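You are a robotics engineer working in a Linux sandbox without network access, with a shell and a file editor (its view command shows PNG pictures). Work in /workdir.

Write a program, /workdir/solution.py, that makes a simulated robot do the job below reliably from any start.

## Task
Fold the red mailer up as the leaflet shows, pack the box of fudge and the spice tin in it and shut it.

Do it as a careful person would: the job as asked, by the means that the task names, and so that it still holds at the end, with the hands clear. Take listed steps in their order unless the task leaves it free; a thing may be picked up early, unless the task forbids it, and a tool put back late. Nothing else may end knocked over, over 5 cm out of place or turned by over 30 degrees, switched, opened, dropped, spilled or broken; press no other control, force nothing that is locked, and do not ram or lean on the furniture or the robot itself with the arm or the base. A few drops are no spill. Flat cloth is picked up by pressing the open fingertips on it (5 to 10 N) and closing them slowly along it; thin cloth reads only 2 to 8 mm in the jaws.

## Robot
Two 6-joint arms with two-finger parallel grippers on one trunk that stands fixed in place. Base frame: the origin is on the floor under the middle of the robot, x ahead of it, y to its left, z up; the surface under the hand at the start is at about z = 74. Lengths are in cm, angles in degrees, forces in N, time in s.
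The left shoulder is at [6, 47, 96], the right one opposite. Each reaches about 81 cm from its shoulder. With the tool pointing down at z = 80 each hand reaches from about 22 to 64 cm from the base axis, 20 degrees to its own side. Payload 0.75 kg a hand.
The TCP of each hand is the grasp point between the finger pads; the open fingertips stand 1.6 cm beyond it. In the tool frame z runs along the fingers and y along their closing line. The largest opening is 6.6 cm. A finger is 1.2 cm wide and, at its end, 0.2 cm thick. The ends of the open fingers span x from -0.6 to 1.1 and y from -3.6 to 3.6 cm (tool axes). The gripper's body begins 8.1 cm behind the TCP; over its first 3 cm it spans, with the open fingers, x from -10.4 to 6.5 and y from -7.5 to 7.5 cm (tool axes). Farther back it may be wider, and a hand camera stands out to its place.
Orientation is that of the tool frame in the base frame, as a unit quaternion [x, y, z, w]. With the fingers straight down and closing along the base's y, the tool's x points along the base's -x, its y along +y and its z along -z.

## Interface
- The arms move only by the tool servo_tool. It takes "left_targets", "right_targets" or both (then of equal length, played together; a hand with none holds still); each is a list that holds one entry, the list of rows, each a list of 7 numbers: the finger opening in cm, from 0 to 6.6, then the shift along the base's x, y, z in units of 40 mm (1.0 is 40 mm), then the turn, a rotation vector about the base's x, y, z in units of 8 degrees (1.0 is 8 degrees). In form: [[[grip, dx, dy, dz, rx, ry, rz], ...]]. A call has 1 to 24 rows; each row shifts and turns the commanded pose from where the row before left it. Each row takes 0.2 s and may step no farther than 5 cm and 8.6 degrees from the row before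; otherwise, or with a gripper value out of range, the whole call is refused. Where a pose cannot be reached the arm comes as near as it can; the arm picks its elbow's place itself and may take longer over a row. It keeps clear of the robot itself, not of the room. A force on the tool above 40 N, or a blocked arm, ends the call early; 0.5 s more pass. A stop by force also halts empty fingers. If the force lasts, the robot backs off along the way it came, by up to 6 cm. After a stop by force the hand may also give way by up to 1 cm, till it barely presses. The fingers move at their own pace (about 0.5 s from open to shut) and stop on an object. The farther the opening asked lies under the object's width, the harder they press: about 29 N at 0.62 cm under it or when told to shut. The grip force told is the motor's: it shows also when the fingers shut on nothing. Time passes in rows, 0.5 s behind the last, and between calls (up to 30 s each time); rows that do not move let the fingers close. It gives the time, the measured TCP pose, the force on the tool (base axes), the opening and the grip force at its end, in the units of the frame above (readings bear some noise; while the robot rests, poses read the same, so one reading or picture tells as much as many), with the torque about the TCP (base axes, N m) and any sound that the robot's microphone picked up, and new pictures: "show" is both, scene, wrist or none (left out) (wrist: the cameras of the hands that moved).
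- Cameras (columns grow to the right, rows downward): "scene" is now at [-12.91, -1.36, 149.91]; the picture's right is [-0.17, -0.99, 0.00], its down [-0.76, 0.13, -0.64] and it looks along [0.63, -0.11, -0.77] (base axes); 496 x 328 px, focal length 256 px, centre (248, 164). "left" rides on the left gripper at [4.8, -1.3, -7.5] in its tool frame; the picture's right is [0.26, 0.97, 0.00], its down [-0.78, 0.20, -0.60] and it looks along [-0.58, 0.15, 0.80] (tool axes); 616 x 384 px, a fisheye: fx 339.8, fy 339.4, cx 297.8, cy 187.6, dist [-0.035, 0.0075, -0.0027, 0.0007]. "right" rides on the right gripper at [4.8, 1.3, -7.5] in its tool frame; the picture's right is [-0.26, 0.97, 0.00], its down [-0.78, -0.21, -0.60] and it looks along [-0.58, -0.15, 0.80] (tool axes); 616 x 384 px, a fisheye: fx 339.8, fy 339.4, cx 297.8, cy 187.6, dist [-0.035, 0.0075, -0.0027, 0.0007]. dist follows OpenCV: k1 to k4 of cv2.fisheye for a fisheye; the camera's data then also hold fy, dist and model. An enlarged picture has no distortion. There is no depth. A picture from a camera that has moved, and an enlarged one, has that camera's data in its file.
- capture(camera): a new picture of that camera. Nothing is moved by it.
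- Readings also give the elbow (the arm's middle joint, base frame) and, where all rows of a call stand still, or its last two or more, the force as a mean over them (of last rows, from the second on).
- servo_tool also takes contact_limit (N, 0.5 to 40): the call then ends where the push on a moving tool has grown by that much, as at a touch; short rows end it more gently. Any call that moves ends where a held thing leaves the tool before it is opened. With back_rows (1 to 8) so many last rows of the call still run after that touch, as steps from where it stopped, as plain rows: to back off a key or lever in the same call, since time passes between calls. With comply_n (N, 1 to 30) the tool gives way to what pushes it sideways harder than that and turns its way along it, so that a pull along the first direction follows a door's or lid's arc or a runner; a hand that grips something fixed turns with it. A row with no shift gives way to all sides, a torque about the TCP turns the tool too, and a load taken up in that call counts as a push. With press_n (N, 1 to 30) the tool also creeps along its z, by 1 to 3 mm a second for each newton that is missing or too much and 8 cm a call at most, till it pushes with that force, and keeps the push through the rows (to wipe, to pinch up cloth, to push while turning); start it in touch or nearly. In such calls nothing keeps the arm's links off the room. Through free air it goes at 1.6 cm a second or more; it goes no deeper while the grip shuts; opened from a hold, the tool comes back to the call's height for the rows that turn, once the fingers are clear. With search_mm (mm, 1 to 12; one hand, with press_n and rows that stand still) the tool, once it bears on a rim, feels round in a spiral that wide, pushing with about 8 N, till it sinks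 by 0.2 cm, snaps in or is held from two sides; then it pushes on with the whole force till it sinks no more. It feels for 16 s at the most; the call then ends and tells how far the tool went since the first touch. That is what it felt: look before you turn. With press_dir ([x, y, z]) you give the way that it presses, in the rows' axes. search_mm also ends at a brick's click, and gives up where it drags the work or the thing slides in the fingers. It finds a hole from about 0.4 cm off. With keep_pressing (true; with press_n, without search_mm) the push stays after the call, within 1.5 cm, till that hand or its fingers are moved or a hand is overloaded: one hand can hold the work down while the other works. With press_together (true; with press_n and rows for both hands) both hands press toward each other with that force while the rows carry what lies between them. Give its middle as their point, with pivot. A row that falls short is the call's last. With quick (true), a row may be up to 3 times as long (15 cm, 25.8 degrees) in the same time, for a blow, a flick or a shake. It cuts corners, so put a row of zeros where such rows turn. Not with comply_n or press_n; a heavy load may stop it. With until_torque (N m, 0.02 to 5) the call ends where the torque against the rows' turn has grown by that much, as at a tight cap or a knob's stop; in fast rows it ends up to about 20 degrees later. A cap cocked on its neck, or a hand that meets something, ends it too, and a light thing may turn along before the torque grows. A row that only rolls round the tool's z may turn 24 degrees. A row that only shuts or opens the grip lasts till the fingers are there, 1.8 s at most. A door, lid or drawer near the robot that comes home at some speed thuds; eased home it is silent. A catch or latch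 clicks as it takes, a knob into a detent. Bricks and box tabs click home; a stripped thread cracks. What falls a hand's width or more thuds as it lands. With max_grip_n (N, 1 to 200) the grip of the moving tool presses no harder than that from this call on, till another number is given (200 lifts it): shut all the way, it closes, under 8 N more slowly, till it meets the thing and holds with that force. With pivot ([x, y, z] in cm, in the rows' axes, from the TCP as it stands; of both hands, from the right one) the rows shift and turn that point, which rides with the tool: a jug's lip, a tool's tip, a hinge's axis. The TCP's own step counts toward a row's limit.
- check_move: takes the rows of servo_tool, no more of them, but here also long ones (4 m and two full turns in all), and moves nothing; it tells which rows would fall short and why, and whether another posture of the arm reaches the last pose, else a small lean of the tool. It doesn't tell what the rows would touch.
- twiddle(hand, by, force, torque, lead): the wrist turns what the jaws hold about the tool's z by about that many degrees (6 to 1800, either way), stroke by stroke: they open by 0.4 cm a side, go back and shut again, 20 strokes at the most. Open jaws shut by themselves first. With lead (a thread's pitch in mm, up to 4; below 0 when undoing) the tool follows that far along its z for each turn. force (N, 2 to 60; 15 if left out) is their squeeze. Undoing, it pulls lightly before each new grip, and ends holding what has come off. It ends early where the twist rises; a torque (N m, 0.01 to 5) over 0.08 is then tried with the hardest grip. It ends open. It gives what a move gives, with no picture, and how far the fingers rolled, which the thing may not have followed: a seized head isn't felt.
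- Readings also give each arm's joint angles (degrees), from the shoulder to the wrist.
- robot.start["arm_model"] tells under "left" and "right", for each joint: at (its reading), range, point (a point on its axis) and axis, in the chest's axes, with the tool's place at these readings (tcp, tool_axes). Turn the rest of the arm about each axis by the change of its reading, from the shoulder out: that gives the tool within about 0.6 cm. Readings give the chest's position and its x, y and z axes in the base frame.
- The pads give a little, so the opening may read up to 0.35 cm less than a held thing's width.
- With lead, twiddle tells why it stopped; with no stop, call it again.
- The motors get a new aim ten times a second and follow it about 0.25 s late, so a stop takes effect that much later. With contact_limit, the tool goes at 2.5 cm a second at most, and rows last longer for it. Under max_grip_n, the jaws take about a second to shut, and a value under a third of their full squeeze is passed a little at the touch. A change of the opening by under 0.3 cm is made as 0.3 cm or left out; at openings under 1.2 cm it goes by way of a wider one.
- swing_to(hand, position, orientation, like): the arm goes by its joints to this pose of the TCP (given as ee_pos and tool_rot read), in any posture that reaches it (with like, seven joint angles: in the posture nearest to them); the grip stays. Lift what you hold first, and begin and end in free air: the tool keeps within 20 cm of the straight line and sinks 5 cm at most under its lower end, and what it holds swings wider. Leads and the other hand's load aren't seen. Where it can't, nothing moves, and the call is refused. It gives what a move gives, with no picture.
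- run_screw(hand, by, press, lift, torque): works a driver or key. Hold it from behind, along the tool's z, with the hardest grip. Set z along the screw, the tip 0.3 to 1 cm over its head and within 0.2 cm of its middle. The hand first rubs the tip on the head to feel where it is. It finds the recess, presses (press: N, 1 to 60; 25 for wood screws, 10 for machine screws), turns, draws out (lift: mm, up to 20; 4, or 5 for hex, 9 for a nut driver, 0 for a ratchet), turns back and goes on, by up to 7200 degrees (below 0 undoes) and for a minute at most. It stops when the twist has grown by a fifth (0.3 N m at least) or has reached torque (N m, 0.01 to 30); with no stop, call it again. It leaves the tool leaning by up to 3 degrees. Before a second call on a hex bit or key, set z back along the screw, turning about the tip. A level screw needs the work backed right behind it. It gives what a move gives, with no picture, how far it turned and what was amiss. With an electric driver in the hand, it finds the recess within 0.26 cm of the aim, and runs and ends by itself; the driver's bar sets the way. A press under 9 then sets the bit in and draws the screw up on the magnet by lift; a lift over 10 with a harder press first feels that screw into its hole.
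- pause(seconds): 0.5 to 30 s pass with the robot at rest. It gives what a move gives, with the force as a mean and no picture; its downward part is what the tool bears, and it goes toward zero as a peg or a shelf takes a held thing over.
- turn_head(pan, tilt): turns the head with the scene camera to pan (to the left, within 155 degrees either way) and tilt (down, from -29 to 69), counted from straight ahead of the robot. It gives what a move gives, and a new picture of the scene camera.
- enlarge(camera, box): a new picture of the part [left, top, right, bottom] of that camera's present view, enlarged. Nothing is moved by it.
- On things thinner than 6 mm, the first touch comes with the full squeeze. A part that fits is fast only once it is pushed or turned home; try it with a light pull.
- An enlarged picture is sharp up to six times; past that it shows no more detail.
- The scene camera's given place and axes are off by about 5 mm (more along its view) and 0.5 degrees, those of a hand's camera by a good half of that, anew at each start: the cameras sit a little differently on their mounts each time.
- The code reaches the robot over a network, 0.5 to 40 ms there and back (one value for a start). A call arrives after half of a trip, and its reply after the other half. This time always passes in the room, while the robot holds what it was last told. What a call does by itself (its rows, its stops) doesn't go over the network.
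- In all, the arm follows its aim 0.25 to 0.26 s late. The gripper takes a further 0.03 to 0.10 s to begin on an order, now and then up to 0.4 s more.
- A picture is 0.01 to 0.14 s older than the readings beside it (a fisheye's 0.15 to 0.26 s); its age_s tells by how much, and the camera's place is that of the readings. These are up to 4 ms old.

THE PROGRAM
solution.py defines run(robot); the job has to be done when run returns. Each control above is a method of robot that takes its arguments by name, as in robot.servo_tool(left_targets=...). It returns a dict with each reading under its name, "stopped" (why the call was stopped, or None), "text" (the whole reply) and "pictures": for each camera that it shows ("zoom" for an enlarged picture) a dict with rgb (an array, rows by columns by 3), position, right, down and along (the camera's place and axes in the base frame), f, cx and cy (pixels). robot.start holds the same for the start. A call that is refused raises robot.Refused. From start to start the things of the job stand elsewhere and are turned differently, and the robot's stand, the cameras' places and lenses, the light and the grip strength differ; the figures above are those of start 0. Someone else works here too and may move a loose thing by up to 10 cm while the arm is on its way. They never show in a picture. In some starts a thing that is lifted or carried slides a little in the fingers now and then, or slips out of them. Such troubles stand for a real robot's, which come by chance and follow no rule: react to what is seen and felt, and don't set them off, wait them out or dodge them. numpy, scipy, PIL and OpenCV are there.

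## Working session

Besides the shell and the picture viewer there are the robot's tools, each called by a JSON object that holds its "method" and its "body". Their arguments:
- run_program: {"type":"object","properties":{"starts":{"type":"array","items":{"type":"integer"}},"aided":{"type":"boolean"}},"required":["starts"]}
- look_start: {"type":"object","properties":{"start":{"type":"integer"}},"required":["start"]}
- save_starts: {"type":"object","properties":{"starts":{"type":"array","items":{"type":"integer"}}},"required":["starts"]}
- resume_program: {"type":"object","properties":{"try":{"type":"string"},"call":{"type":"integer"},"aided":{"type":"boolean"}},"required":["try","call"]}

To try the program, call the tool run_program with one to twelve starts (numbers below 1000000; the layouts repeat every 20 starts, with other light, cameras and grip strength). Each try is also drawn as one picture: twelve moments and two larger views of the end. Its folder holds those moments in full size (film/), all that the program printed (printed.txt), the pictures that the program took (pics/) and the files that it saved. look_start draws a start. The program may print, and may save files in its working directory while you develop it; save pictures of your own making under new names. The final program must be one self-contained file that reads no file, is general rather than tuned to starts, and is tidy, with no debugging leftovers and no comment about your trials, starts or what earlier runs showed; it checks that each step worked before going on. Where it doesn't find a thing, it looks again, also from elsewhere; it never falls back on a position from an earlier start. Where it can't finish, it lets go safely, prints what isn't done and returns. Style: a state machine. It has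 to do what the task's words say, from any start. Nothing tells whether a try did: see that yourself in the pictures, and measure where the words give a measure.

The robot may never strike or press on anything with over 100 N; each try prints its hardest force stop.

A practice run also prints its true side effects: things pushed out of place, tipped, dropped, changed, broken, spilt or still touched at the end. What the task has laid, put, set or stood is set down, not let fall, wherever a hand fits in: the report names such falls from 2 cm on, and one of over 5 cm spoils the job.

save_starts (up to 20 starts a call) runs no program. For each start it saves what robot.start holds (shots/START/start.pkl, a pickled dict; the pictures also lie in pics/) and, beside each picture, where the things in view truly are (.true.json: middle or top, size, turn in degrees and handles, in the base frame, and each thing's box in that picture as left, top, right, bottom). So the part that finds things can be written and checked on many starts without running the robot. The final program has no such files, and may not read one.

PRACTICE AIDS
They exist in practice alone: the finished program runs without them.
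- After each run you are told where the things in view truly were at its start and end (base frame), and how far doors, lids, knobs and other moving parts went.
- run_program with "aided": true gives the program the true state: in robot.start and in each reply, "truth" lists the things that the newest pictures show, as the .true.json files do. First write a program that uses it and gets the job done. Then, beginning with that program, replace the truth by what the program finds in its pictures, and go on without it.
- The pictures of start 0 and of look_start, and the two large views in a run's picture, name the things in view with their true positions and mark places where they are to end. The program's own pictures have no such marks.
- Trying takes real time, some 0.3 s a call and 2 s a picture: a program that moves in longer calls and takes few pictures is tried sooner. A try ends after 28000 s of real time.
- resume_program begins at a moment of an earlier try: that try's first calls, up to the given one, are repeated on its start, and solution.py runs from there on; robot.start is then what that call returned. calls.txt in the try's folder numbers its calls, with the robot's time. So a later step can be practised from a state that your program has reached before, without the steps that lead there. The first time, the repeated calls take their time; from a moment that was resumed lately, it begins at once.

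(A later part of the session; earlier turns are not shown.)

```bash
cd /workdir; wc -l src/*; ls dev | head -80; ls runs | tail -15
```

```text
   224 src/a_core.py
   258 src/b_arms.py
   140 src/c_model.py
   221 src/d_calib.py
   226 src/d_sight.py
    89 src/e_eyes.py
   204 src/f_poses.py
   168 src/g_plan.py
   263 src/h_moves.py
   221 src/i_fold.py
   342 src/j_pack.py
   118 src/k_lid.py
   254 src/l_job.py
  2728 total
aid.py
aid2.py
build.sh
cal1.py
cal2.py
cal3.py
cal4.py
e0.py
e1.py
e10.py
e11.py
e12.py
e13.py
e14.py
e15.py
e16.py
e2.py
e20.py
e3.py
e4.py
e5.py
e6.py
e7.py
e8.py
e9.py
ed.py
fake.py
fake2.py
feas.py
feas2.py
feas3.py
final.py
fit1.py
fit2.py
fit3.py
fk.sh
fk2.py
gr.py
kin.py
l.sh
lib0.py
lidease.py
lidmap.py
log.sh
model.py
mont.py
movers.py
off.py
old
packs.py
plat.pkl
rect.py
src_v44
src_v46
src_v47
src_v48
src_v50
src_v52
state
t_find.py
t_plan.py
t_room.py
t_sight.py
t_terms.py
top.py
top2.py
views.py
watchdog.py
052_start135
052_start141
052_start145
053_start140
053_start144
053_start148
053_start149
053_start150
053_start152
053_start153
053_start154
053_start156
053_start157
053_start158
053_start159
```

```bash
cd /workdir; cat src/d_calib.py src/d_sight.py
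```

```text
# --------------------------------------------------------------------------
# Cameras and calibration against the flat blank
# --------------------------------------------------------------------------
def project(camera, points):
    """Pixel places of points."""
    d = np.asarray(points) - camera["position"]
    x, y, z = d @ camera["right"], d @ camera["down"], d @ camera["along"]
    if camera.get("model") == "fisheye":
        r = np.hypot(x, y) + 1e-9
        angle = np.arctan2(r, z)
        scale = angle * np.polyval([*camera["dist"][::-1], 1.0], angle * angle) / r
        return np.stack([camera["cx"] + camera["f"] * x * scale, camera["cy"] + camera["fy"] * y * scale], -1) - 0.5
    z = np.maximum(z, 1e-3)
    return np.stack([camera["cx"] + camera["f"] * x / z, camera["cy"] + camera["f"] * y / z], -1) - 0.5


def shifted(camera, x):
    """The camera moved by x[:3] and turned about its own place by the rotation vector x[3:]."""
    R = from_rotvec(x[3:])
    return {**camera, "position": np.asarray(camera["position"]) + x[:3],
            **{axis: R @ np.asarray(camera[axis]) for axis in ("right", "down", "along")}}


def in_axes(camera, p, R):
    """The camera as given in the axes R that stand at p."""
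    return {**camera, "position": R.T @ (camera["position"] - p), **{axis: R.T @ camera[axis] for axis in ("right", "down", "along")}}


def sample(image, xy):
    return cv2.remap(image, xy[..., 0].astype("f4"), xy[..., 1].astype("f4"), cv2.INTER_LINEAR,
                     borderMode=cv2.BORDER_CONSTANT, borderValue=np.nan)


def is_red(rgb):
    return (rgb[..., 0] - rgb[..., 1] > 0.22 * (rgb[..., 0] + rgb[..., 1] + 20)) & (rgb[..., 2] > 0.55 * rgb[..., 1])


def is_green(rgb):
    return (rgb[..., 1] > 1.06 * rgb[..., 0]) & (rgb[..., 1] > 0.92 * rgb[..., 2]) & (rgb[..., 1] > 45)


def is_hand(rgb):
    return (np.ptp(rgb, axis=-1) < 0.3 * rgb.max(-1) + 6) & (rgb.max(-1) < 125) & ~is_green(rgb)


def is_backdrop(rgb):
    return (rgb[..., 0] - rgb[..., 1] < 0.08 * (rgb[..., 0] + rgb[..., 1] + 20)) & ~is_hand(rgb)


def redness(rgb):
    return ((rgb[..., :1] - rgb[..., 1:2]) / (rgb[..., :1] + rgb[..., 1:2] + 20)) * 150


def smoothed(picture, gains=1.0):
    """The picture with a smoothed and colour-balanced image, in which overexposed parts stay white."""
    return {**picture, **{key: np.array(picture[key], float) for key in ("position", "right", "down", "along")},
            "image": cv2.GaussianBlur(np.minimum(picture["rgb"] * gains, 255 * np.min(gains)).astype("f4"), (0, 0), 0.7)}


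def find_edges(camera, points, tangents, outward, reach, inside, outside, measure=None):
    """Search across some edges for a step from one kind of colour to another.

    Returns which of the points have one, where it lies in the picture, and the direction across it.
    """
    start = project(camera, points)
    along = project(camera, points + 0.02 * tangents) - start
    across = np.stack([along[:, 1], -along[:, 0]], 1) / (np.linalg.norm(along, axis=1, keepdims=True) + 1e-9)
    across *= np.sign(((project(camera, points + 0.02 * outward) - start) * across).sum(1, keepdims=True))
    steps = np.arange(-reach - 3, reach + 3.1, 0.5)
    colours = sample(camera["image"], start[:, None] + steps[None, :, None] * across[:, None])
    values = measure(colours) if measure else colours
    k = np.arange(len(steps) - 12)
    score = np.nan_to_num(np.linalg.norm(values[:, k + 8] - values[:, k + 4], axis=-1))
    score *= inside(colours[:, k]) * outside(colours[:, k + 12]) * np.exp(-0.5 * (steps[k + 6] / (0.8 * reach)) ** 2)
    found = np.flatnonzero(score.max(1) > 6)
    best = score.argmax(1)[found]
    part = values[found[:, None], best[:, None] + np.arange(13)]
    rise = part[:, :1] - part[:, -1:]
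    share = np.clip(((part - part[:, -1:]) * rise).sum(-1) / ((rise * rise).sum(-1) + 1e-9), 0, 1)
    return found, start[found] + (steps[best] + 0.5 * (np.nansum(share, 1) - 0.5))[:, None] * across[found], across[found]


def fit_to_edges(camera, rim, reaches, doubt, *colours):
    """The shift of a camera that lays a rim (points, tangents, outward) on its edges, and the fit's weight matrix."""
    x = np.zeros(6)
    for reach in reaches:
        found, edge, across = find_edges(shifted(camera, x), *rim, reach, *colours)
        if len(found) < 28:
            return None
        blur = max(0.5, reach / 10)
        x, weight, errors = robust_fit(lambda y: ((project(shifted(camera, y), rim[0][found]) - edge) * across).sum(1) / blur,
                                       x, doubt, (4, 2))
    return (x, weight) if np.median(np.abs(errors)) < 1.4 else None


def finger_rim():
    """The edges of the open fingers' ends, in tool axes."""
    rim = []
    for s in (-1, 1):
        for start, way, outward, lengths in (
            ((-0.08, 3.3, 1.6), (1, 0, 0), (0, 0, 1), np.linspace(0.2, 0.85, 6)),
            ((-0.1, 3.3, 1.6), (-0.36, 0.1, -1), (-1, 0, 0), np.linspace(0.3, 4.5, 12)),
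            ((0.86, 3.6, 1.6), (0.203, 0.43, -1), (1, 0, 0), np.linspace(0.4, 3.0, 8)),
        ):
            rim += [np.array([np.add(start, np.multiply(way, d)), way, outward]) * [1, s, 1] for d in lengths]
    return tuple(np.swapaxes(rim, 0, 1))


def find_mount(hand, views):
    """How a hand's camera sits on its mount, from the open fingers in its pictures."""
    fits = [fit_to_edges(in_axes(picture, *forward(hand, q)), finger_rim(), (24, 16, 10, 6, 4, 3),
                         [0.25] * 3 + [0.25] * 3, is_hand, lambda rgb: ~is_hand(rgb)) for q, picture in views]
    fits = [fit[0] for fit in fits if fit is not None]
    return np.median(fits, 0) if fits else np.zeros(6)


def fit_to_blank(camera, blank, reaches=(45, 40, 30, 20, 12, 8, 5, 4, 4), doubt=(3, 3, 3, 6, 6, 6)):
    rim = blank.edges(camera["position"], blank.silhouette(camera["position"]))
    return fit_to_edges(camera, rim, reaches, doubt, is_red, is_green, redness)


def camera_change(camera, other):
    """The shift that takes one camera's place and axes to another's."""
    axes = [np.column_stack([c[axis] for axis in ("right", "down", "along")]) for c in (camera, other)]
    return np.r_[other["position"] - camera["position"], to_rotvec(axes[1] @ axes[0].T)]


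def calibrate(rig, views, blank):
    """Find the arms' errors, the scene camera's error and the blank's place from (camera name, joints, picture) views.

    Returns the blank, the scene camera's shift and how many views of each camera agree with them.
    """
    fitted = []
    for name, q, picture in views:
        fit = fit_to_blank(picture, blank, *([(24, 16, 12, 8, 5, 4), [2.0] * 6] if name == "scene" else []))
        if fit is not None:
            spread = 2 * np.linalg.inv(fit[1]) + np.diag([0.03**2] * 3 + [0.1**2] * 3)
            fitted.append((name, q, picture, fit[0], np.linalg.cholesky(np.linalg.inv(spread)).T))
    mounts = {hand: find_mount(hand, [view[1:] for view in views if view[0] == hand]) for hand in HANDS}
    doubt = np.r_[np.tile([0.7, 0.7, 0.7, 2.5, 2.5, 3] + [0.3] * 3 + [0.15] * 3 + [0.15] * 3, 2), [0.5] * 6, 2.0, 2.0, 3.0]

    def misfit(x):
        for hand, own in zip(HANDS, (x[:15], x[15:30])):
            rig[hand].zero, rig[hand].base, rig[hand].tool = own[:6], own[6:9], own[9:12]
            rig[hand].mount = mounts[hand] + np.r_[0, 0, 0, own[12:]]
        out, turn = [], rot_z(x[38])
        for name, q, picture, seen, weight in fitted:
            camera = shifted(picture, x[30:36]) if name == "scene" else rig[name].camera(picture, q)
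            camera = in_axes(camera, blank.at(0, 0) + [x[36], x[37], 0] - turn @ blank.at(0, 0), turn)
            out.append(weight @ (camera_change(picture, camera) - seen))
        return np.concatenate(out)

    x, _, errors = robust_fit(misfit, np.zeros(39), doubt, (100, 10, 3))
    errors = np.abs(errors).reshape(-1, 6).max(1)
    good = {name: sum(f[0] == name and e < 6 for f, e in zip(fitted, errors)) for name in (*HANDS, "scene")}
    return blank.changed(x[36:]), x[30:36], good


def track(mailer, cameras, doubts, slack, loose):
    """Fit the mailer's silhouette to some pictures.

    doubts: how far each camera may be off; slack: how far the mailer may have moved (cm);
    loose: how far some creases may be off. Returns the mailer, each camera's shift and its count of fitting edge points.
    """
    names, first = list(loose), 3 + len(loose)
    doubt = np.concatenate([[slack, slack, 5 * slack], list(loose.values()), *doubts])

    def state(y):
        return (mailer.changed(y[:3], {name: mailer.angles[name] + d for name, d in zip(names, y[3:])}),
                [shifted(camera, shift) for camera, shift in zip(cameras, y[first:].reshape(-1, 6))])

    def misfit(y):
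        m, seen = state(y)
        return np.concatenate([((project(camera, m.edges(camera["position"], which)[0]) - edge) * across).sum(1) / blur
                               for camera, (which, edge, across) in zip(seen, matches)])

    x = np.zeros(len(doubt))
    for reach in [r for r in (2.4, 1.8, 1.3, 0.9, 0.6, 0.4, 0.25, 0.15, 0.15) if r <= max(0.6, 1.5 * slack)]:
        m, seen = state(x)
        matches, blur = [], max(1.0, 4 * reach)
        for camera in seen:
            which = m.silhouette(camera["position"])
            rim = m.edges(camera["position"], which)
            pixels = reach * camera["f"] / np.percentile(np.linalg.norm(rim[0] - camera["position"], axis=1), 25)
            found, edge, across = find_edges(camera, *rim, int(np.clip(pixels, 3, 45)), is_red, is_backdrop, redness)
            matches.append((which[found], edge, across))
        x, _, errors = robust_fit(misfit, x, doubt, (1.5,))
    errors = np.split(np.abs(errors), np.cumsum([len(match[0]) for match in matches]))
    return state(x)[0], x[first:].reshape(-1, 6), [int((e < 1.5).sum()) for e in errors[:-1]]


def covered(mailer, camera):
    """Which pixels of a picture the mailer would fill."""
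    mask, points = np.zeros(camera["image"].shape[:2], np.uint8), mailer.edges(camera["position"])[0]
    pixels = np.round(4 * np.clip(project(camera, points), -2000, 3000)).astype(np.int32)
    ahead = (points - camera["position"]) @ camera["along"] > 0.5
    for k in range(len(PANELS)):
        if (ahead & (EDGE_PANEL == k)).sum() > 2:
            cv2.fillPoly(mask, [pixels[ahead & (EDGE_PANEL == k)]], 1, shift=2)
    return mask


def best_match(options, cameras, cost=lambda m: 0):
    """The one of some mailers that best fills the red of some pictures."""
    votes = [is_red(camera["image"]) * 1.0 - is_backdrop(camera["image"]) for camera in cameras]
    return max(options, key=lambda m: sum(vote[covered(m, camera) > 0].sum() for vote, camera in zip(votes, cameras)) - cost(m))


def scan(mailer, cameras, name, span):
    """The mailer with one crease at its best angle within a span."""
    angles = mailer.angles[name] + np.arange(-span, span + 1, 2.5)
    return best_match([mailer.changed(angles={name: angle}) for angle in angles[angles > -4]], cameras,
                      lambda m: 3 * abs(m.angles[name] - mailer.angles[name]))


def mismatch(mailer, camera):
    """The share of the mailer's expected picture in which the table is seen instead."""
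    mask = covered(mailer, camera) > 0
    red, green = is_red(camera["image"])[mask].sum(), is_green(camera["image"])[mask].sum()
    return green / (red + green + 1)


# --------------------------------------------------------------------------
# Finding the blank, the free table and the things to pack
# --------------------------------------------------------------------------
CELL = 0.5
MAP_X, MAP_Y = np.arange(10, 90, CELL), np.arange(-55, 70, CELL)
TABLE_COLOUR = np.array([140.0, 168.0, 152.0])


def is_table(rgb):
    green = rgb[..., 1:2] / (rgb[..., ::2] + 1)
    return ((green > [1.11, 1.045]) & (green < [1.34, 1.35])).all(-1)


def is_cream(rgb):
    return (rgb[..., 0] > 0.93 * rgb[..., 1]) & (rgb[..., 0] < 1.35 * rgb[..., 1]) & (rgb[..., 1] > 100)


def is_blue(rgb):
    return (rgb[..., 2] > 1.22 * rgb[..., 1] + 6) & (rgb[..., 2] > 1.3 * rgb[..., 0])


def shade(rgb):
    """Hue and brightness, on scales that do not depend on the exposure."""
    logs = 100 * np.log(rgb + 8)
    return logs - logs[..., 1:2] * [1.0, 0.6, 1.0]


def top_view(camera, height=0.0):
    """The picture laid out on a level plane over the table, one pixel a map cell; unseen cells are NaN."""
    points = np.stack(np.meshgrid(MAP_X, MAP_Y, [TABLE + height], indexing="ij"), -1)[:, :, 0]
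    ahead = (points - camera["position"]) @ camera["along"] > 1.0
    return np.where(ahead[..., None], sample(camera["image"], project(camera, points)), np.nan)


def stamp(outlines, yaw, radius):
    """Some outlines, turned, as a square of map cells round their origin."""
    half = int(radius / CELL)
    fine = np.zeros((4 * (2 * half + 1),) * 2, np.uint8)
    for outline in outlines:
        cells = (np.array(outline) @ rot_z(yaw)[:2, :2].T / CELL + half + 0.5) * 4 - 0.5
        cv2.fillPoly(fine, [np.round(cells[:, ::-1] * 16).astype(np.int32)], 255, shift=4)
    return cv2.resize(fine, None, fx=0.25, fy=0.25, interpolation=cv2.INTER_AREA).astype("f4") / 255


def grown(cells, by):
    size = 2 * int(round(by / CELL)) + 1
    return cv2.dilate(cells, cv2.getStructuringElement(cv2.MORPH_ELLIPSE, (size, size)))


def overlap(cells, shape):
    """For each place of a stamp on the map, the sum of the cells below it."""
    return cv2.filter2D(np.nan_to_num(cells).astype("f4"), -1, shape, borderType=cv2.BORDER_CONSTANT)


def best_place(yaws, scores):
    """(score, x, y, yaw) at the peak of the maps scores(yaw)."""
    peaks = [(cv2.minMaxLoc(scores(yaw)), yaw) for yaw in yaws]
    (_, score, _, (column, row)), yaw = max(peaks, key=lambda peak: peak[0][1])
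    return score, MAP_X[row], MAP_Y[column], float(yaw)


def find_mailer(camera, mailer, turn):
    """Where on the table the mailer lies, turned by `turn` at most from how it was, or None."""
    view, eye = top_view(camera), camera["position"]
    red, other = is_red(view), is_backdrop(view)

    def scores(yaw):
        corners = Mailer(mailer.x, mailer.y, yaw, mailer.angles).corners()
        shadows = [eye + (points - eye) * (TABLE - eye[2]) / (points[:, 2:] - eye[2]) - mailer.at(0, 0) for points in corners]
        shape = stamp([shadow[:, :2] for shadow in shadows], 0, 36)
        return (overlap(red, 2 * shape - grown(shape, 2.5)) - overlap(other, shape)) / shape.sum()

    yaw = best_place(mailer.yaw + np.arange(-turn, turn + 1, 6), scores)[3]
    score, x, y, yaw = best_place(np.arange(yaw - 4, yaw + 5), scores)
    return Mailer(x, y, wrap(yaw + 90) - 90, mailer.angles) if score > 0.3 else None


def table_gains(picture, blank):
    """Factors that give the table round the blank its usual colour, or None."""
    points, _, normals = blank.edges(picture["position"], blank.silhouette(picture["position"]))
    colours = sample(picture["image"], project(picture, np.array([points + gap * normals for gap in (1.5, 3, 5)]))).reshape(-1, 3)
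    colours = colours[(colours[:, 1] > colours[:, 0]) & (colours[:, 1] > 70) & (colours[:, 1] < 250)]
    return TABLE_COLOUR / np.median(colours, 0) if len(colours) > 40 else None


Goods = namedtuple("Goods", "name outline width height squeeze colour")
FUDGE = Goods("box of fudge", ((4.9, 2.6), (-4.9, 2.6), (-4.9, -2.6), (4.9, -2.6)), 5.2, 1.9, 7.0, is_cream)
TIN = Goods("spice tin", tuple((2.8 * cosd(a), 2.8 * sind(a)) for a in range(0, 360, 10)), 5.6, 1.9, 12.0, is_blue)


class Item:
    """One of the goods, with its middle at p and its axes R; the fingers close along its y."""

    def __init__(self, goods, p, R):
        self.goods, self.p, self.R = goods, np.asarray(p, float), R

    @classmethod
    def lying(cls, goods, x, y, yaw):
        return cls(goods, [x, y, TABLE + goods.height / 2], rot_z(yaw))

    @property
    def yaw(self):
        return np.degrees(np.arctan2(self.R[1, 0], self.R[0, 0]))

    @property
    def corners(self):
        return self.p + np.pad(self.goods.outline, ((0, 0), (0, 1))) @ self.R.T

    @property
    def points(self):
        """Points along its upper and lower rim."""
        rim = np.array([a + (b - a) * f for a, b, _ in outline_edges(self.goods.outline)
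                        for f in np.arange(0, 1, 1 / np.ceil(np.linalg.norm(b - a)))])
        return self.p + np.concatenate([np.c_[rim, np.full(len(rim), z * self.goods.height)] for z in (-0.5, 0.5)]) @ self.R.T

    def changed(self, x):
        """Shifted by x[:3] and turned by x[3:], both in its own axes."""
        return Item(self.goods, self.p + self.R @ x[:3], self.R @ from_rotvec(x[3:]))

    def silhouette(self, eye):
        """Points, tangents and outward directions along the outline that an eye above sees, in the item's axes."""
        eye, rim = (eye - self.p) @ self.R, []
        for a, b, normal in outline_edges(self.goods.outline):
            facing = normal @ (eye[:2] - a) > 0
            count = max(1, int(np.linalg.norm(b - a) / 0.3))
            rim += [((*(a + (b - a) * f), self.goods.height * (0.5 - facing)), (*(b - a), 0), (*normal, -1.0 * facing))
                    for f in (np.arange(count) + 0.5) / count]
        return np.swapaxes(np.array(rim), 0, 1)


def disc(point, radius):
    return np.hypot(MAP_X[:, None] - point[0], MAP_Y - point[1]) < radius


def find_item(camera, goods, region):
    """Where one of the goods lies within some map cells, or None."""
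    view = top_view(camera, 0.7 * goods.height)
    like, table = goods.colour(view), is_green(view) | is_red(view)
    hidden = ~(like | table) & ~(view.max(-1) > 95)
    _, labels, sizes, _ = cv2.connectedComponentsWithStats(like.astype(np.uint8), connectivity=4)
    large = like & (sizes[labels, cv2.CC_STAT_AREA] * CELL**2 > 160)

    def scores(yaw):
        shape = stamp([goods.outline], yaw, 9)
        ring = grown(shape, 2.5) - grown(shape, 1.0)
        area = shape.sum() - 0.7 * np.minimum(overlap(hidden, shape), 0.5 * shape.sum())
        fill = overlap(like - 0.5 * large, shape) / area
        if goods is TIN:
            fill = np.minimum(fill + overlap(view.min(-1) > 130, stamp([np.array(goods.outline) * 0.7], 0, 9)) / area, 4 * fill)
        around = (0.4 * overlap(table, ring) - overlap(like, ring)) / ring.sum()
        return ((fill - overlap(table, shape) / area + around) * region).astype("f4")

    score, *place = best_place(range(0, 180, 8) if goods is FUDGE else [0], scores)
    SCORES.append((score, *place))  # dev
    return Item.lying(goods, *place) if score > (0.7 if goods is FUDGE else 0.55) else None


SCORES = []  # dev


def fit_item(camera, item, doubt):
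    """The item moved so that its outline lies on the edges in a picture, or None."""
    x, like = np.zeros(6), item.goods.colour
    pixels = camera["f"] / np.linalg.norm(item.p - camera["position"])
    size = 2 * int(0.17 * pixels) + 1
    camera = {**camera, "image": cv2.morphologyEx(camera["image"], cv2.MORPH_CLOSE, cv2.getStructuringElement(cv2.MORPH_ELLIPSE, (size, size)))}

    def beyond(rgb):
        return (~like(rgb) | (rgb[..., 1] < 120) & (rgb[..., 1] > rgb[..., 0])) & ~(is_hand(rgb) & (rgb[..., 2] > 0.92 * rgb[..., 1])) & ~is_blue(rgb)

    def misfit(y):
        seen = item.changed(y)
        return ((project(camera, seen.p + points[found] @ seen.R.T) - edge) * across).sum(1) / max(0.7, 0.15 * reach * pixels)

    for reach in [r for r in (1.6, 1.1, 0.7, 0.4, 0.25, 0.25) if r <= 1.6 * max(doubt[:3])]:
        seen = item.changed(x)
        points, tangents, outward = seen.silhouette(camera["position"])
        found, edge, across = find_edges(camera, seen.p + points @ seen.R.T, tangents @ seen.R.T, outward @ seen.R.T, int(np.clip(reach * pixels, 3, 60)),
                                         like, beyond, shade)
        if len(found) < 0.25 * len(points):
            return None
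        x, _, errors = robust_fit(misfit, x, np.maximum(doubt, 1e-3), (1.5,))
    return item.changed(x) if np.median(np.abs(errors)) < 1.6 else None


def footprint(outlines):
    """The map cells below some outlines."""
    cells = np.zeros((len(MAP_X), len(MAP_Y)), np.uint8)
    for outline in outlines:
        cv2.fillPoly(cells, [np.round((np.asarray(outline)[:, 1::-1] - [MAP_Y[0], MAP_X[0]]) / CELL).astype(np.int32)], 1)
    return cells


class Distances:
    """How far places lie outside some map cells; below 0 inside them."""

    def __init__(self, cells):
        outside, inside = (cv2.distanceTransform(np.pad(part.astype(np.uint8), 1, constant_values=edge), cv2.DIST_L2, 5)[1:-1, 1:-1]
                           for part, edge in ((cells == 0, 1), (cells > 0, 0)))
        self.values = CELL * np.minimum(outside - inside, 200)

    def __call__(self, points):
        cells = np.round((np.asarray(points)[..., :2] - [MAP_X[0], MAP_Y[0]]) / CELL).astype(int)
        return self.values[tuple(np.moveaxis(np.clip(cells, 0, np.array(self.values.shape) - 1), -1, 0))]


class Room:
    """The table top, and the things on it that must be left alone."""

    def __init__(self, camera, blank, items=()):
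        view, below = top_view(camera), footprint(blank.corners())
        own = (grown(below, 1.0) | grown(footprint([item.corners for item in items]), 2.5)) > 0
        table = cv2.morphologyEx((is_table(view) | own).astype(np.uint8), cv2.MORPH_OPEN, np.ones((5, 5), np.uint8))
        labels = cv2.connectedComponents(table, connectivity=4)[1]
        table = (labels == np.bincount(labels[below > 0]).argmax()) & is_table(view) | (below > 0) & is_red(view)
        self.past_edge = Distances(cv2.fillConvexPoly(np.zeros_like(below), cv2.convexHull(cv2.findNonZero(table.astype(np.uint8))), 1))
        other = ~(is_green(view) & (view[..., 1] > 1.1 * view[..., 0]) | own)
        things = other & ((self.past_edge.values < -1.0) | (view[..., 1] > 140) & (MAP_X[:, None] > 50))
        self.to_things = Distances(grown(cv2.morphologyEx(things.astype(np.uint8), cv2.MORPH_OPEN, np.ones((7, 7), np.uint8)), 1.0) & other)
        self.top = (self.past_edge.values < 0) & (MAP_X[:, None] < 76)

    def gap(self, points):
        """How far some points keep from the things on the table."""
        return float((self.to_things(points) + 0.15 * np.clip(points[:, 2] - TABLE, 0, 15)).min()) - CELL / 2
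```

```bash
cd /workdir; cat src/e_eyes.py src/l_job.py
```

```text
Fit = namedtuple("Fit", "mailer shifts counts mismatch")


class Eyes:
    """The cameras, with their errors taken out."""

    def __init__(self, rig):
        self.rig = rig
        self.head = None
        self.shift = np.zeros(6)
        self.gains = dict.fromkeys(("scene", *HANDS), 1.0)

    def turn_head(self, pan, tilt):
        self.head, self.shift = smoothed(self.rig.call("turn_head", pan=pan, tilt=tilt)["pictures"]["scene"]), np.zeros(6)
        return self.head

    def scene(self):
        return shifted(smoothed(self.rig.call("capture", camera="scene")["pictures"]["scene"], self.gains["scene"]), self.shift)

    def zoom(self, centre, radius):
        """An enlarged picture round a point."""
        camera, (rows, columns) = shifted(self.head, self.shift), self.head["rgb"].shape[:2]
        x, y = project(camera, centre)
        r = camera["f"] * radius / ((centre - camera["position"]) @ camera["along"])
        box = [max(0, x - 1.5 * r), max(0, y - r), min(columns, x + 1.5 * r), min(rows, y + r)]
        picture = self.rig.call("enlarge", camera="scene", box=[int(round(b)) for b in box])["pictures"]["zoom"]
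        return shifted(smoothed(picture, self.gains["scene"]), self.shift)

    def hand(self, hand):
        picture = smoothed(self.rig.call("capture", camera=hand)["pictures"][hand], self.gains[hand])
        return self.rig[hand].camera(picture, self.rig[hand].q)

    def calibrate(self, blank, aside):
        """Look at the flat blank from several sides with both hands, which end at the poses `aside`; returns where it lies."""
        rig, centre = self.rig, blank.at(0, 2)
        self.shift, self.gains, views = np.zeros(6), dict.fromkeys(self.gains, 1.0), []
        for roll, inward, ahead, height in ((0, 0, 0, 90), (55, 0, 10, 86), (55, 25, -10, 88), (-35, 10, -15, 85), (-35, -15, 15, 89)):
            goals = {}
            for hand in HANDS:
                s = -MIRROR[hand]
                R = rot_x(-s * inward) @ rot_y(ahead) @ rot_z(-s * roll) @ tool_frame(-UP, [0, 1, 0])
                p = np.array([max(centre[0] - 1 - 3 * (roll < 0), PLATFORM_EDGE + 8), centre[1] + s * (16 if roll > 0 else 12), height])
                for _ in range(30):
                    if rig[hand].can_reach([(p, R, OPEN)], 6):
                        break
                    p = p + unit((np.array([36, 26 * s, height]) - p))
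                goals[hand] = (p, R, OPEN)
            rig.travel(goals, settle=2, show="wrist")
            views += [(hand, rig[hand].q.copy(), smoothed(rig.reply["pictures"][hand])) for hand in HANDS]
        rig.travel(aside)
        views.append(("scene", None, self.zoom(blank.at(0, 7), 24)))
        blank, self.shift, good = calibrate(rig, views, blank)
        print("   calibration", good)  # dev
        if min(good["left"], good["right"]) < 3 or not good["scene"]:
            raise Trouble("could not calibrate the cameras on the blank")
        for name in self.gains:
            gains = [table_gains(picture if name == "scene" else rig[name].camera(picture, q), blank) for own, q, picture in views if own == name]
            self.gains[name] = np.median([g for g in gains if g is not None] or [np.ones(3)], 0)
        return blank

    def fit_mailer(self, mailer, views, slack, loose):
        """Fit the mailer to a new enlarged picture and some hands' views; returns what `track` does, and the mismatch."""
        cameras = [self.zoom(mailer.at(0, 5, 2), 20), *views]
        for name, doubt in loose.items():
            if doubt > 6:
                mailer = scan(mailer, cameras, name, 2.5 * doubt)
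        doubts = [[0.03] * 6] + [[0.2] * 3 + [0.15] * 3] * len(views)
        mailer, shifts, counts = track(mailer, cameras, doubts, slack, {name: min(doubt, 6) for name, doubt in loose.items()})
        return Fit(mailer, shifts, counts, mismatch(mailer, cameras[0]))

    def follow_mailer(self, mailer, hands, slack, loose):
        """Where the mailer is now; each hand that looks also corrects its own place."""
        views = [self.hand(hand) for hand in hands]
        fit = self.fit_mailer(mailer, views, slack, loose)
        if fit.counts[0] < 95 or fit.mismatch > 0.12:
            print("   poor fit", fit.counts, f1(fit.mismatch, 2))  # dev
            found = find_mailer(self.scene(), mailer, 42)
            if found:
                fit = max(fit, self.fit_mailer(found, views, 1.5, loose), key=lambda fit: fit.counts[0])
        self.last = fit[1:]  # dev
        if fit.counts[0] < 55:
            raise Trouble("lost sight of the mailer")
        for hand, view, shift, count in zip(hands, views, fit.shifts[1:], fit.counts[1:]):
            arm = self.rig[hand]
            if count >= 25:
                arm.base = arm.base + shift[:3] + np.cross(np.radians(shift[3:]), arm.tips - view["position"])
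        return fit.mailer


# --------------------------------------------------------------------------
# The job as a state machine
# --------------------------------------------------------------------------
ATTEMPTS = 6
STANDING = {"lid": 4, "back": 1.5}


class Job(Folding, Packing, Closing):
    """Each state starts and ends with the hands free, checks its own result and names the next state."""

    def __init__(self, rig):
        super().__init__(rig)
        self.keep_out = None

    def survey(self):
        """find the mailer and the goods"""
        for pan in (3, 28, -22):
            blank = find_mailer(self.eyes.turn_head(pan, 54), Mailer(35, 10, -90), 180)
            if blank:
                break
        else:
            raise Trouble("did not find the mailer")
        self.mailer = self.eyes.calibrate(blank, ASIDE)
        view = self.eyes.scene()
        self.room, self.items = Room(view, self.mailer), {}
        self.search([FUDGE, TIN])
        self.room = Room(view, self.mailer, self.items.values())
        self.plan = Plan(self.rig, self.room)
        return self.clear_table

    def make_room(self):
        """Set aside the goods that lie where the card or the fingers will pass."""
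        for _ in range(9):
            self.find_goods()
            in_the_way = [item for item in self.items.values() if self.keep_out(item.points).min() < 1.0]
            if not in_the_way:
                self.withdraw(*HANDS)
                return
            self.shift(min(in_the_way, key=lambda item: from_shoulder("left", item.p)), self.keep_out)
        raise Trouble("could not make room for the mailer")

    def clear_table(self):
        """set the goods aside"""
        before, self.keep_out = self.mailer, Distances(self.plan.swept(self.mailer))
        self.make_room()
        self.look(slack=1.5)
        return self.front_wall if apart(before, self.mailer) < 2.0 else self.clear_table

    def front_wall(self):
        """fold the front wall up"""
        self.make_room()
        self.bring("front wall")
        self.pin(FRONT_PINS[0])
        self.pry("right", FRONT_EDGE)
        self.let_go("left")
        self.look(slack=1.2, loose={"front": 8})
        self.pin(FRONT_PINS[1])
        self.crease("right", FRONT_WALL, FRONT_CREASE, 30)
        self.expect({"front ear L": -12.0, "front ear R": -12.0})
        self.let_go("left")
        self.withdraw("left")
        self.look(slack=1.2, loose={"front": 12, "front ear L": 5, "front ear R": 5})
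        if self.mailer.angles["front"] < 60:
            raise Trouble("the front wall did not stay up")
        self.expect({"front": FRONT_REST})
        return self.front_ears

    def front_ears(self):
        """fold the front ears in"""
        if not self.rig["right"].can_reach(front_pinch(self.mailer, "R")):
            self.bring("left front ear")
        self.pinch_front_wall("R")
        self.carry(["right"], "left front ear")
        self.look(slack=1.2)
        self.fold_front_ear("L")
        self.look(loose={"front ear L": 10})
        self.pinch_front_wall("L")
        self.release_front_wall("R")
        self.carry(["left"], "right front ear")
        self.look(slack=1.2)
        self.fold_front_ear("R")
        self.carry(["left"], "back ears")
        self.release_front_wall("L")
        self.withdraw(*HANDS)
        self.look(slack=1.2, loose={"front ear L": 5, "front ear R": 10})
        if min(self.mailer.angles["front ear " + side] for side in SIDES) < 75:
            raise Trouble("a front ear did not stay in")
        return self.back_ears

    def back_ears(self):
        """fold the back ears in"""
        self.make_room()
        for side, hand in reversed(HAND_OF.items()):
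            fold = BACK_EARS[side]
            if self.mailer.angles[fold.name] < 75:
                self.bring("back ears")
                self.pin(EAR_PINS[side])
                self.pry(hand, fold)
                self.crease(hand, fold, EAR_CREASE, 3)
                self.let_go(OTHER[hand])
                self.withdraw(*HANDS)
                self.look(slack=1.2, loose={fold.name: 10})
                if self.mailer.angles[fold.name] < 75:
                    raise Trouble("a back ear did not stay in")
        return self.left_side

    def left_side(self):
        """fold the back wall and the left wall"""
        self.make_room()
        if self.mailer.angles["back"] < 25:
            self.bring("back ears")
            self.pinch_back_ears(FIRST_PINCHES)
            self.turn_back_wall(HANDS, BACK_HALFWAY, 8, BACK_HALFWAY + 1)
            self.carry(HANDS, "left side")
            self.let_go("left", 2.4)
            self.look(slack=1.2, loose={"back": 4})
        else:
            self.look(slack=1.2, loose={"back": 20})
            self.bring("left side")
        self.pinch_back_ears({"L": SECOND_PINCH})
        self.let_go("right", 2.4)
        self.come_down({"right": astride(self.mailer, "R", CARD, 3.0, 0.4)}, above=0.5)
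        self.push_down("right", 4)
        self.hold_down("right", 18)
        self.note("astride")
        self.turn_back_wall(["left"], 89, 1.3, 64)
        self.clamp_ears()
        self.let_go("left", 2.4, 88.0)
        self.expect({"back ear L": 93.0})
        heard = self.rig.clicks
        self.raise_side("L")
        self.roll_side("L")
        self.seat_wall("L", heard)
        self.let_go("right", 2.4)
        self.let_go("left", 2.4)
        self.withdraw(*HANDS)
        self.look(slack=1.5, loose=STANDING)
        return self.right_side

    def right_side(self):
        """fold the right wall"""
        self.make_room()
        self.bring("right side")
        self.come_down({"left": wall_pinch(self.mailer, "L", 0.8, 2.6)}, above=0.3, height=84.0)
        self.rig.line("left", wall_pinch(self.mailer, "L", 0.8, 1.5), step=0.3)
        self.clamp("left")
        self.check_pinch("left", "the left wall", 3)
        heard = self.rig.clicks
        self.raise_side("R")
        self.roll_side("R")
        self.let_go("left", 2.4)
        self.seat_wall("R", heard)
        self.let_go("right", 2.4)
        self.withdraw(*HANDS)
        self.look(slack=1.5, loose=STANDING)
        return self.pack_goods

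    def pack_goods(self):
        """pack the fudge and the tin"""
        for _ in range(14):
            self.packed |= {goods for goods in PACKED if goods not in {*self.items, *self.packed} and self.seen_in_box(goods)}
            if self.packed == set(PACKED):
                return self.shut_lid
            self.find_goods()
            item = next(self.items[goods] for goods in PACKED if goods in self.items)
            grasp = self.packing_grasp(item)
            if grasp is None:
                places = [self.mailer, *(self.box_for(hand) for hand in HANDS)]
                self.shift(item, Distances(grown(footprint([corners for m in places for corners in m.corners()]), 6.0)))
            elif self.box_for(grasp.hand) is not self.mailer:
                self.bring("pack " + grasp.hand)
            else:
                self.pack(grasp)
                self.withdraw(grasp.hand)
                self.look(slack=1.2, loose=STANDING)
        raise Trouble("could not pack the goods")

    def shut_lid(self):
        """fold the wings and the flap in and shut the lid"""
        self.bring("lid")
        angles = self.mailer.angles
        self.expect({"back": 90.0, "lid": 0.0, "flap": min(angles["flap"], 55.0), "wing R": min(angles["wing R"], 100.0)})
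        if angles["wing R"] < 80:
            self.hold_lid("L")
            self.look()
            self.fold_wing("R")
            self.leave_lid("L", (-2.8, 2.0, 4.0), (8.0, 2.0, 4.0))
        else:
            self.fold_wing("R")
        self.look()
        if angles["wing L"] < 80:
            self.fold_wing("L")
            self.leave_lid("L", *WING_LEAVING)
            self.look()
        self.fold_flap()
        self.leave_lid("R", *WING_LEAVING)
        self.look()
        self.hold_wall_top()
        self.lower_lid()
        self.let_go("right")
        self.withdraw("right")
        return self.press_home

    def press_home(self):
        """press the lid home"""
        self.look(slack=1.2)
        self.press_lid()
        self.withdraw(*HANDS)
        self.look(slack=1.2)
        self.see_lid()
        if self.mailer.angles["lid"] < 84:
            raise Trouble("the lid did not stay down")
        return None

    def let_everything_go(self):
        """Put back what is carried, and take the hands away; one that holds the mailer goes last."""
        if self.load:
            self.put_back()
        for hand in sorted(HANDS, key=lambda hand: self.rig[hand].grip == SHUT):
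            try:
                self.let_go(hand, min(OPEN, self.rig[hand].width + 1.6), 86.0)
            except Trouble:
                self.let_go(hand, OPEN, 86.0)
        if self.room:
            self.withdraw(*HANDS)

    def recover(self):
        """After a trouble: free the hands and see how things lie now."""
        try:
            self.let_everything_go()
            if self.room:
                self.look(slack=2.0, loose={name: 8 for name, angle in self.mailer.angles.items() if 0 < angle and abs(angle - 90) > 1.5})
        except Trouble as trouble:
            print(f"Trouble while letting go: {trouble}.")

    def run(self):
        state, failures = self.survey, 0
        while state:
            try:
                state, failures = state(), 0
            except Trouble as trouble:
                print(f"Trouble at '{state.__doc__}': {trouble}.")
                failures += 1
                self.recover()
                if failures == ATTEMPTS:
                    print(f"Not done: {state.__doc__}, and all that follows.")
                    return
        print("The mailer is folded, packed and shut.")


def run(robot):
    Job(Rig(robot)).run()
```

```bash
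cd /workdir; cat dev/off.py; cat dev/t_sight.py | head -70; ls shots | tr '\n' ' '; ls shots/200 shots/200/pics
```

```text
# offline helper: the sources on a nominal robot
import glob,pickle,itertools,sys,json
exec(''.join(open(f).read() for f in sorted(glob.glob('/workdir/src/[a-y]_*.py'))))
np.set_printoptions(precision=2,suppress=True,linewidth=200)
def f1(v,n=1): return '('+' '.join(f'{x:.{n}f}' for x in np.atleast_1d(v))+')'
class R0: start=pickle.load(open('/workdir/shots/0/start.pkl','rb'))
rig=Rig(R0); rig0=Rig(R0)
import PIL.Image
def load_pic(path):
    d=json.load(open(path+'.json')); d['rgb']=np.array(PIL.Image.open(path+'.png').convert('RGB')); return d
def hand_cam(path,hand,gains=1.0):
    "camera with the arm's calibration applied; the tool pose is got back from the picture's camera pose"
    pic=smoothed(load_pic(path),gains); ref=in_axes(smoothed(R0.start['pictures'][hand]),*rig0[hand].read_pose)
    A=lambda c: np.column_stack([c[k] for k in ('right','down','along')])
    R=A(pic)@A(ref).T; p=pic['position']-R@ref['position']; q=inverse(hand,p,R); rig[hand].q=q
    return rig[hand].camera(pic,q)
def show_fit(c,item,doubt,out='/tmp/m.png',zoom=1.6):
    global find_edges
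    fe=find_edges; last={}
    def spy(cam,*a):
        r=fe(cam,*a); last['r']=r; last['c']=cam; print(len(r[0]),'of',len(a[0]),end='; '); return r
    find_edges=spy; f=fit_item(c,item,doubt); find_edges=fe
    im=cv2.resize(np.clip(last['c']['image'],0,255).astype(np.uint8)[...,::-1].copy(),None,fx=zoom,fy=zoom)
    for it,col in ((item,(255,0,0)),(f,(0,255,255))):
        if it:
            for x in project(c,it.p+it.silhouette(c['position'])[0]@it.R.T): cv2.circle(im,tuple(((x+.5)*zoom).astype(int).tolist()),1,col,-1)
    for x in last['r'][1]: cv2.circle(im,tuple(((x+.5)*zoom).astype(int).tolist()),2,(0,0,255),-1)
    cv2.imwrite(out,im); print(f and (f.p,f.yaw)); return f
def load_state(n,t=None):
    "the Job as pickled at a mark"
    global rig
    class U(pickle.Unpickler):
        def persistent_load(s,pid): return None if pid=='ROBOT' else globals()[pid]
    fs=sorted(glob.glob(f'/workdir/dev/state/{n}_*.pkl'),key=lambda f: abs(float(f.split('_')[-1][:-4])-(t or 0)))
    J=U(open(fs[0],'rb')).load()[0]; rig=J.rig; return J
exec(open('/workdir/dev/off.py').read())
import time
def things(n,c):
    T=json.load(open(f'/workdir/shots/{n}/pics/000_{c}.true.json')); T=T if isinstance(T,list) else T['things']; return {t['name']:t for t in T}
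for n in range(20):
    S=pickle.load(open(f'/workdir/shots/{n}/start.pkl','rb')); T=things(n,'scene')|things(n,'right')
    t0=time.time(); cam=smoothed(S['pictures']['scene']); m=find_blank(cam); t=T['red mailer']; t1=time.time()
    o=f"{n:2d} {t1-t0:.1f}s "+(f"{m.x-t['centre'][0]:5.1f} {m.y-t['centre'][1]:5.1f} {wrap(m.yaw-t['yaw']):4.0f}" if m else 'NONE')
    for c in ('scene','right'):
        g=table_gains(smoothed(S['pictures'][c]),m); cam=smoothed(S['pictures'][c],1.0 if g is None else g)
        for G in (FUDGE,TIN):
            it=find_item(cam,G); t=T.get(G.name)
            o+=' | '
            if it is None: o+='none             '; continue
            f=fit_item(cam,it,[1,1,0,0,0,8]); i=f or it
            o+=f"{i.p[0]-t['centre'][0]:5.1f} {i.p[1]-t['centre'][1]:5.1f} {wrap(i.yaw-t['yaw'],180)*(G is FUDGE):4.0f}{'f' if f else '-'}"
    print(o)
0 1 10 11 12 13 14 15 16 17 18 19 2 200 201 202 203 204 205 206 207 208 209 210 211 212 213 214 215 216 217 218 219 3 4 5 6 7 8 9 shots/200:
pics
start.pkl

shots/200/pics:
000_left.json
000_left.png
000_left.true.json
000_right.json
000_right.png
000_right.true.json
000_scene.json
000_scene.png
000_scene.true.json
```

{"method": "save_starts", "body": {"starts": [220,221,222,223,224,225,226,227,228,229,230,231,232,233,234,235,236,237,238,239]}}

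```text
shots/220: start.pkl, pics/000_scene.true.json, pics/000_right.true.json, pics/000_left.true.json
shots/221: start.pkl, pics/000_scene.true.json, pics/000_right.true.json, pics/000_left.true.json
shots/222: start.pkl, pics/000_scene.true.json, pics/000_right.true.json, pics/000_left.true.json
shots/223: start.pkl, pics/000_scene.true.json, pics/000_right.true.json, pics/000_left.true.json
shots/224: start.pkl, pics/000_scene.true.json, pics/000_right.true.json, pics/000_left.true.json
shots/225: start.pkl, pics/000_scene.true.json, pics/000_right.true.json, pics/000_left.true.json
shots/226: start.pkl, pics/000_scene.true.json, pics/000_right.true.json, pics/000_left.true.json
shots/227: start.pkl, pics/000_scene.true.json, pics/000_right.true.json, pics/000_left.true.json
shots/228: start.pkl, pics/000_scene.true.json, pics/000_right.true.json, pics/000_left.true.json
shots/229: start.pkl, pics/000_scene.true.json, pics/000_right.true.json, pics/000_left.true.json
shots/230: start.pkl, pics/000_scene.true.json, pics/000_right.true.json, pics/000_left.true.json
shots/231: start.pkl, pics/000_scene.true.json, pics/000_right.true.json, pics/000_left.true.json
shots/232: start.pkl, pics/000_scene.true.json, pics/000_right.true.json, pics/000_left.true.json
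shots/233: start.pkl, pics/000_scene.true.json, pics/000_right.true.json, pics/000_left.true.json
shots/234: start.pkl, pics/000_scene.true.json, pics/000_right.true.json, pics/000_left.true.json
shots/235: start.pkl, pics/000_scene.true.json, pics/000_right.true.json, pics/000_left.true.json
shots/236: start.pkl, pics/000_scene.true.json, pics/000_right.true.json, pics/000_left.true.json
shots/237: start.pkl, pics/000_scene.true.json, pics/000_right.true.json, pics/000_left.true.json
shots/238: start.pkl, pics/000_scene.true.json, pics/000_right.true.json, pics/000_left.true.json
shots/239: start.pkl, pics/000_scene.true.json, pics/000_right.true.json, pics/000_left.true.json
```

{"method": "save_starts", "body": {"starts": [240,241,242,243,244,245,246,247,248,249,250,251,252,253,254,255,256,257,258,259]}}

```text
shots/240: start.pkl, pics/000_scene.true.json, pics/000_right.true.json, pics/000_left.true.json
shots/241: start.pkl, pics/000_scene.true.json, pics/000_right.true.json, pics/000_left.true.json
shots/242: start.pkl, pics/000_scene.true.json, pics/000_right.true.json, pics/000_left.true.json
shots/243: start.pkl, pics/000_scene.true.json, pics/000_right.true.json, pics/000_left.true.json
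shots/244: start.pkl, pics/000_scene.true.json, pics/000_right.true.json, pics/000_left.true.json
shots/245: start.pkl, pics/000_scene.true.json, pics/000_right.true.json, pics/000_left.true.json
shots/246: start.pkl, pics/000_scene.true.json, pics/000_right.true.json, pics/000_left.true.json
shots/247: start.pkl, pics/000_scene.true.json, pics/000_right.true.json, pics/000_left.true.json
shots/248: start.pkl, pics/000_scene.true.json, pics/000_right.true.json, pics/000_left.true.json
shots/249: start.pkl, pics/000_scene.true.json, pics/000_right.true.json, pics/000_left.true.json
shots/250: start.pkl, pics/000_scene.true.json, pics/000_right.true.json, pics/000_left.true.json
shots/251: start.pkl, pics/000_scene.true.json, pics/000_right.true.json, pics/000_left.true.json
shots/252: start.pkl, pics/000_scene.true.json, pics/000_right.true.json, pics/000_left.true.json
shots/253: start.pkl, pics/000_scene.true.json, pics/000_right.true.json, pics/000_left.true.json
shots/254: start.pkl, pics/000_scene.true.json, pics/000_right.true.json, pics/000_left.true.json
shots/255: start.pkl, pics/000_scene.true.json, pics/000_right.true.json, pics/000_left.true.json
shots/256: start.pkl, pics/000_scene.true.json, pics/000_right.true.json, pics/000_left.true.json
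shots/257: start.pkl, pics/000_scene.true.json, pics/000_right.true.json, pics/000_left.true.json
shots/258: start.pkl, pics/000_scene.true.json, pics/000_right.true.json, pics/000_left.true.json
shots/259: start.pkl, pics/000_scene.true.json, pics/000_right.true.json, pics/000_left.true.json
```

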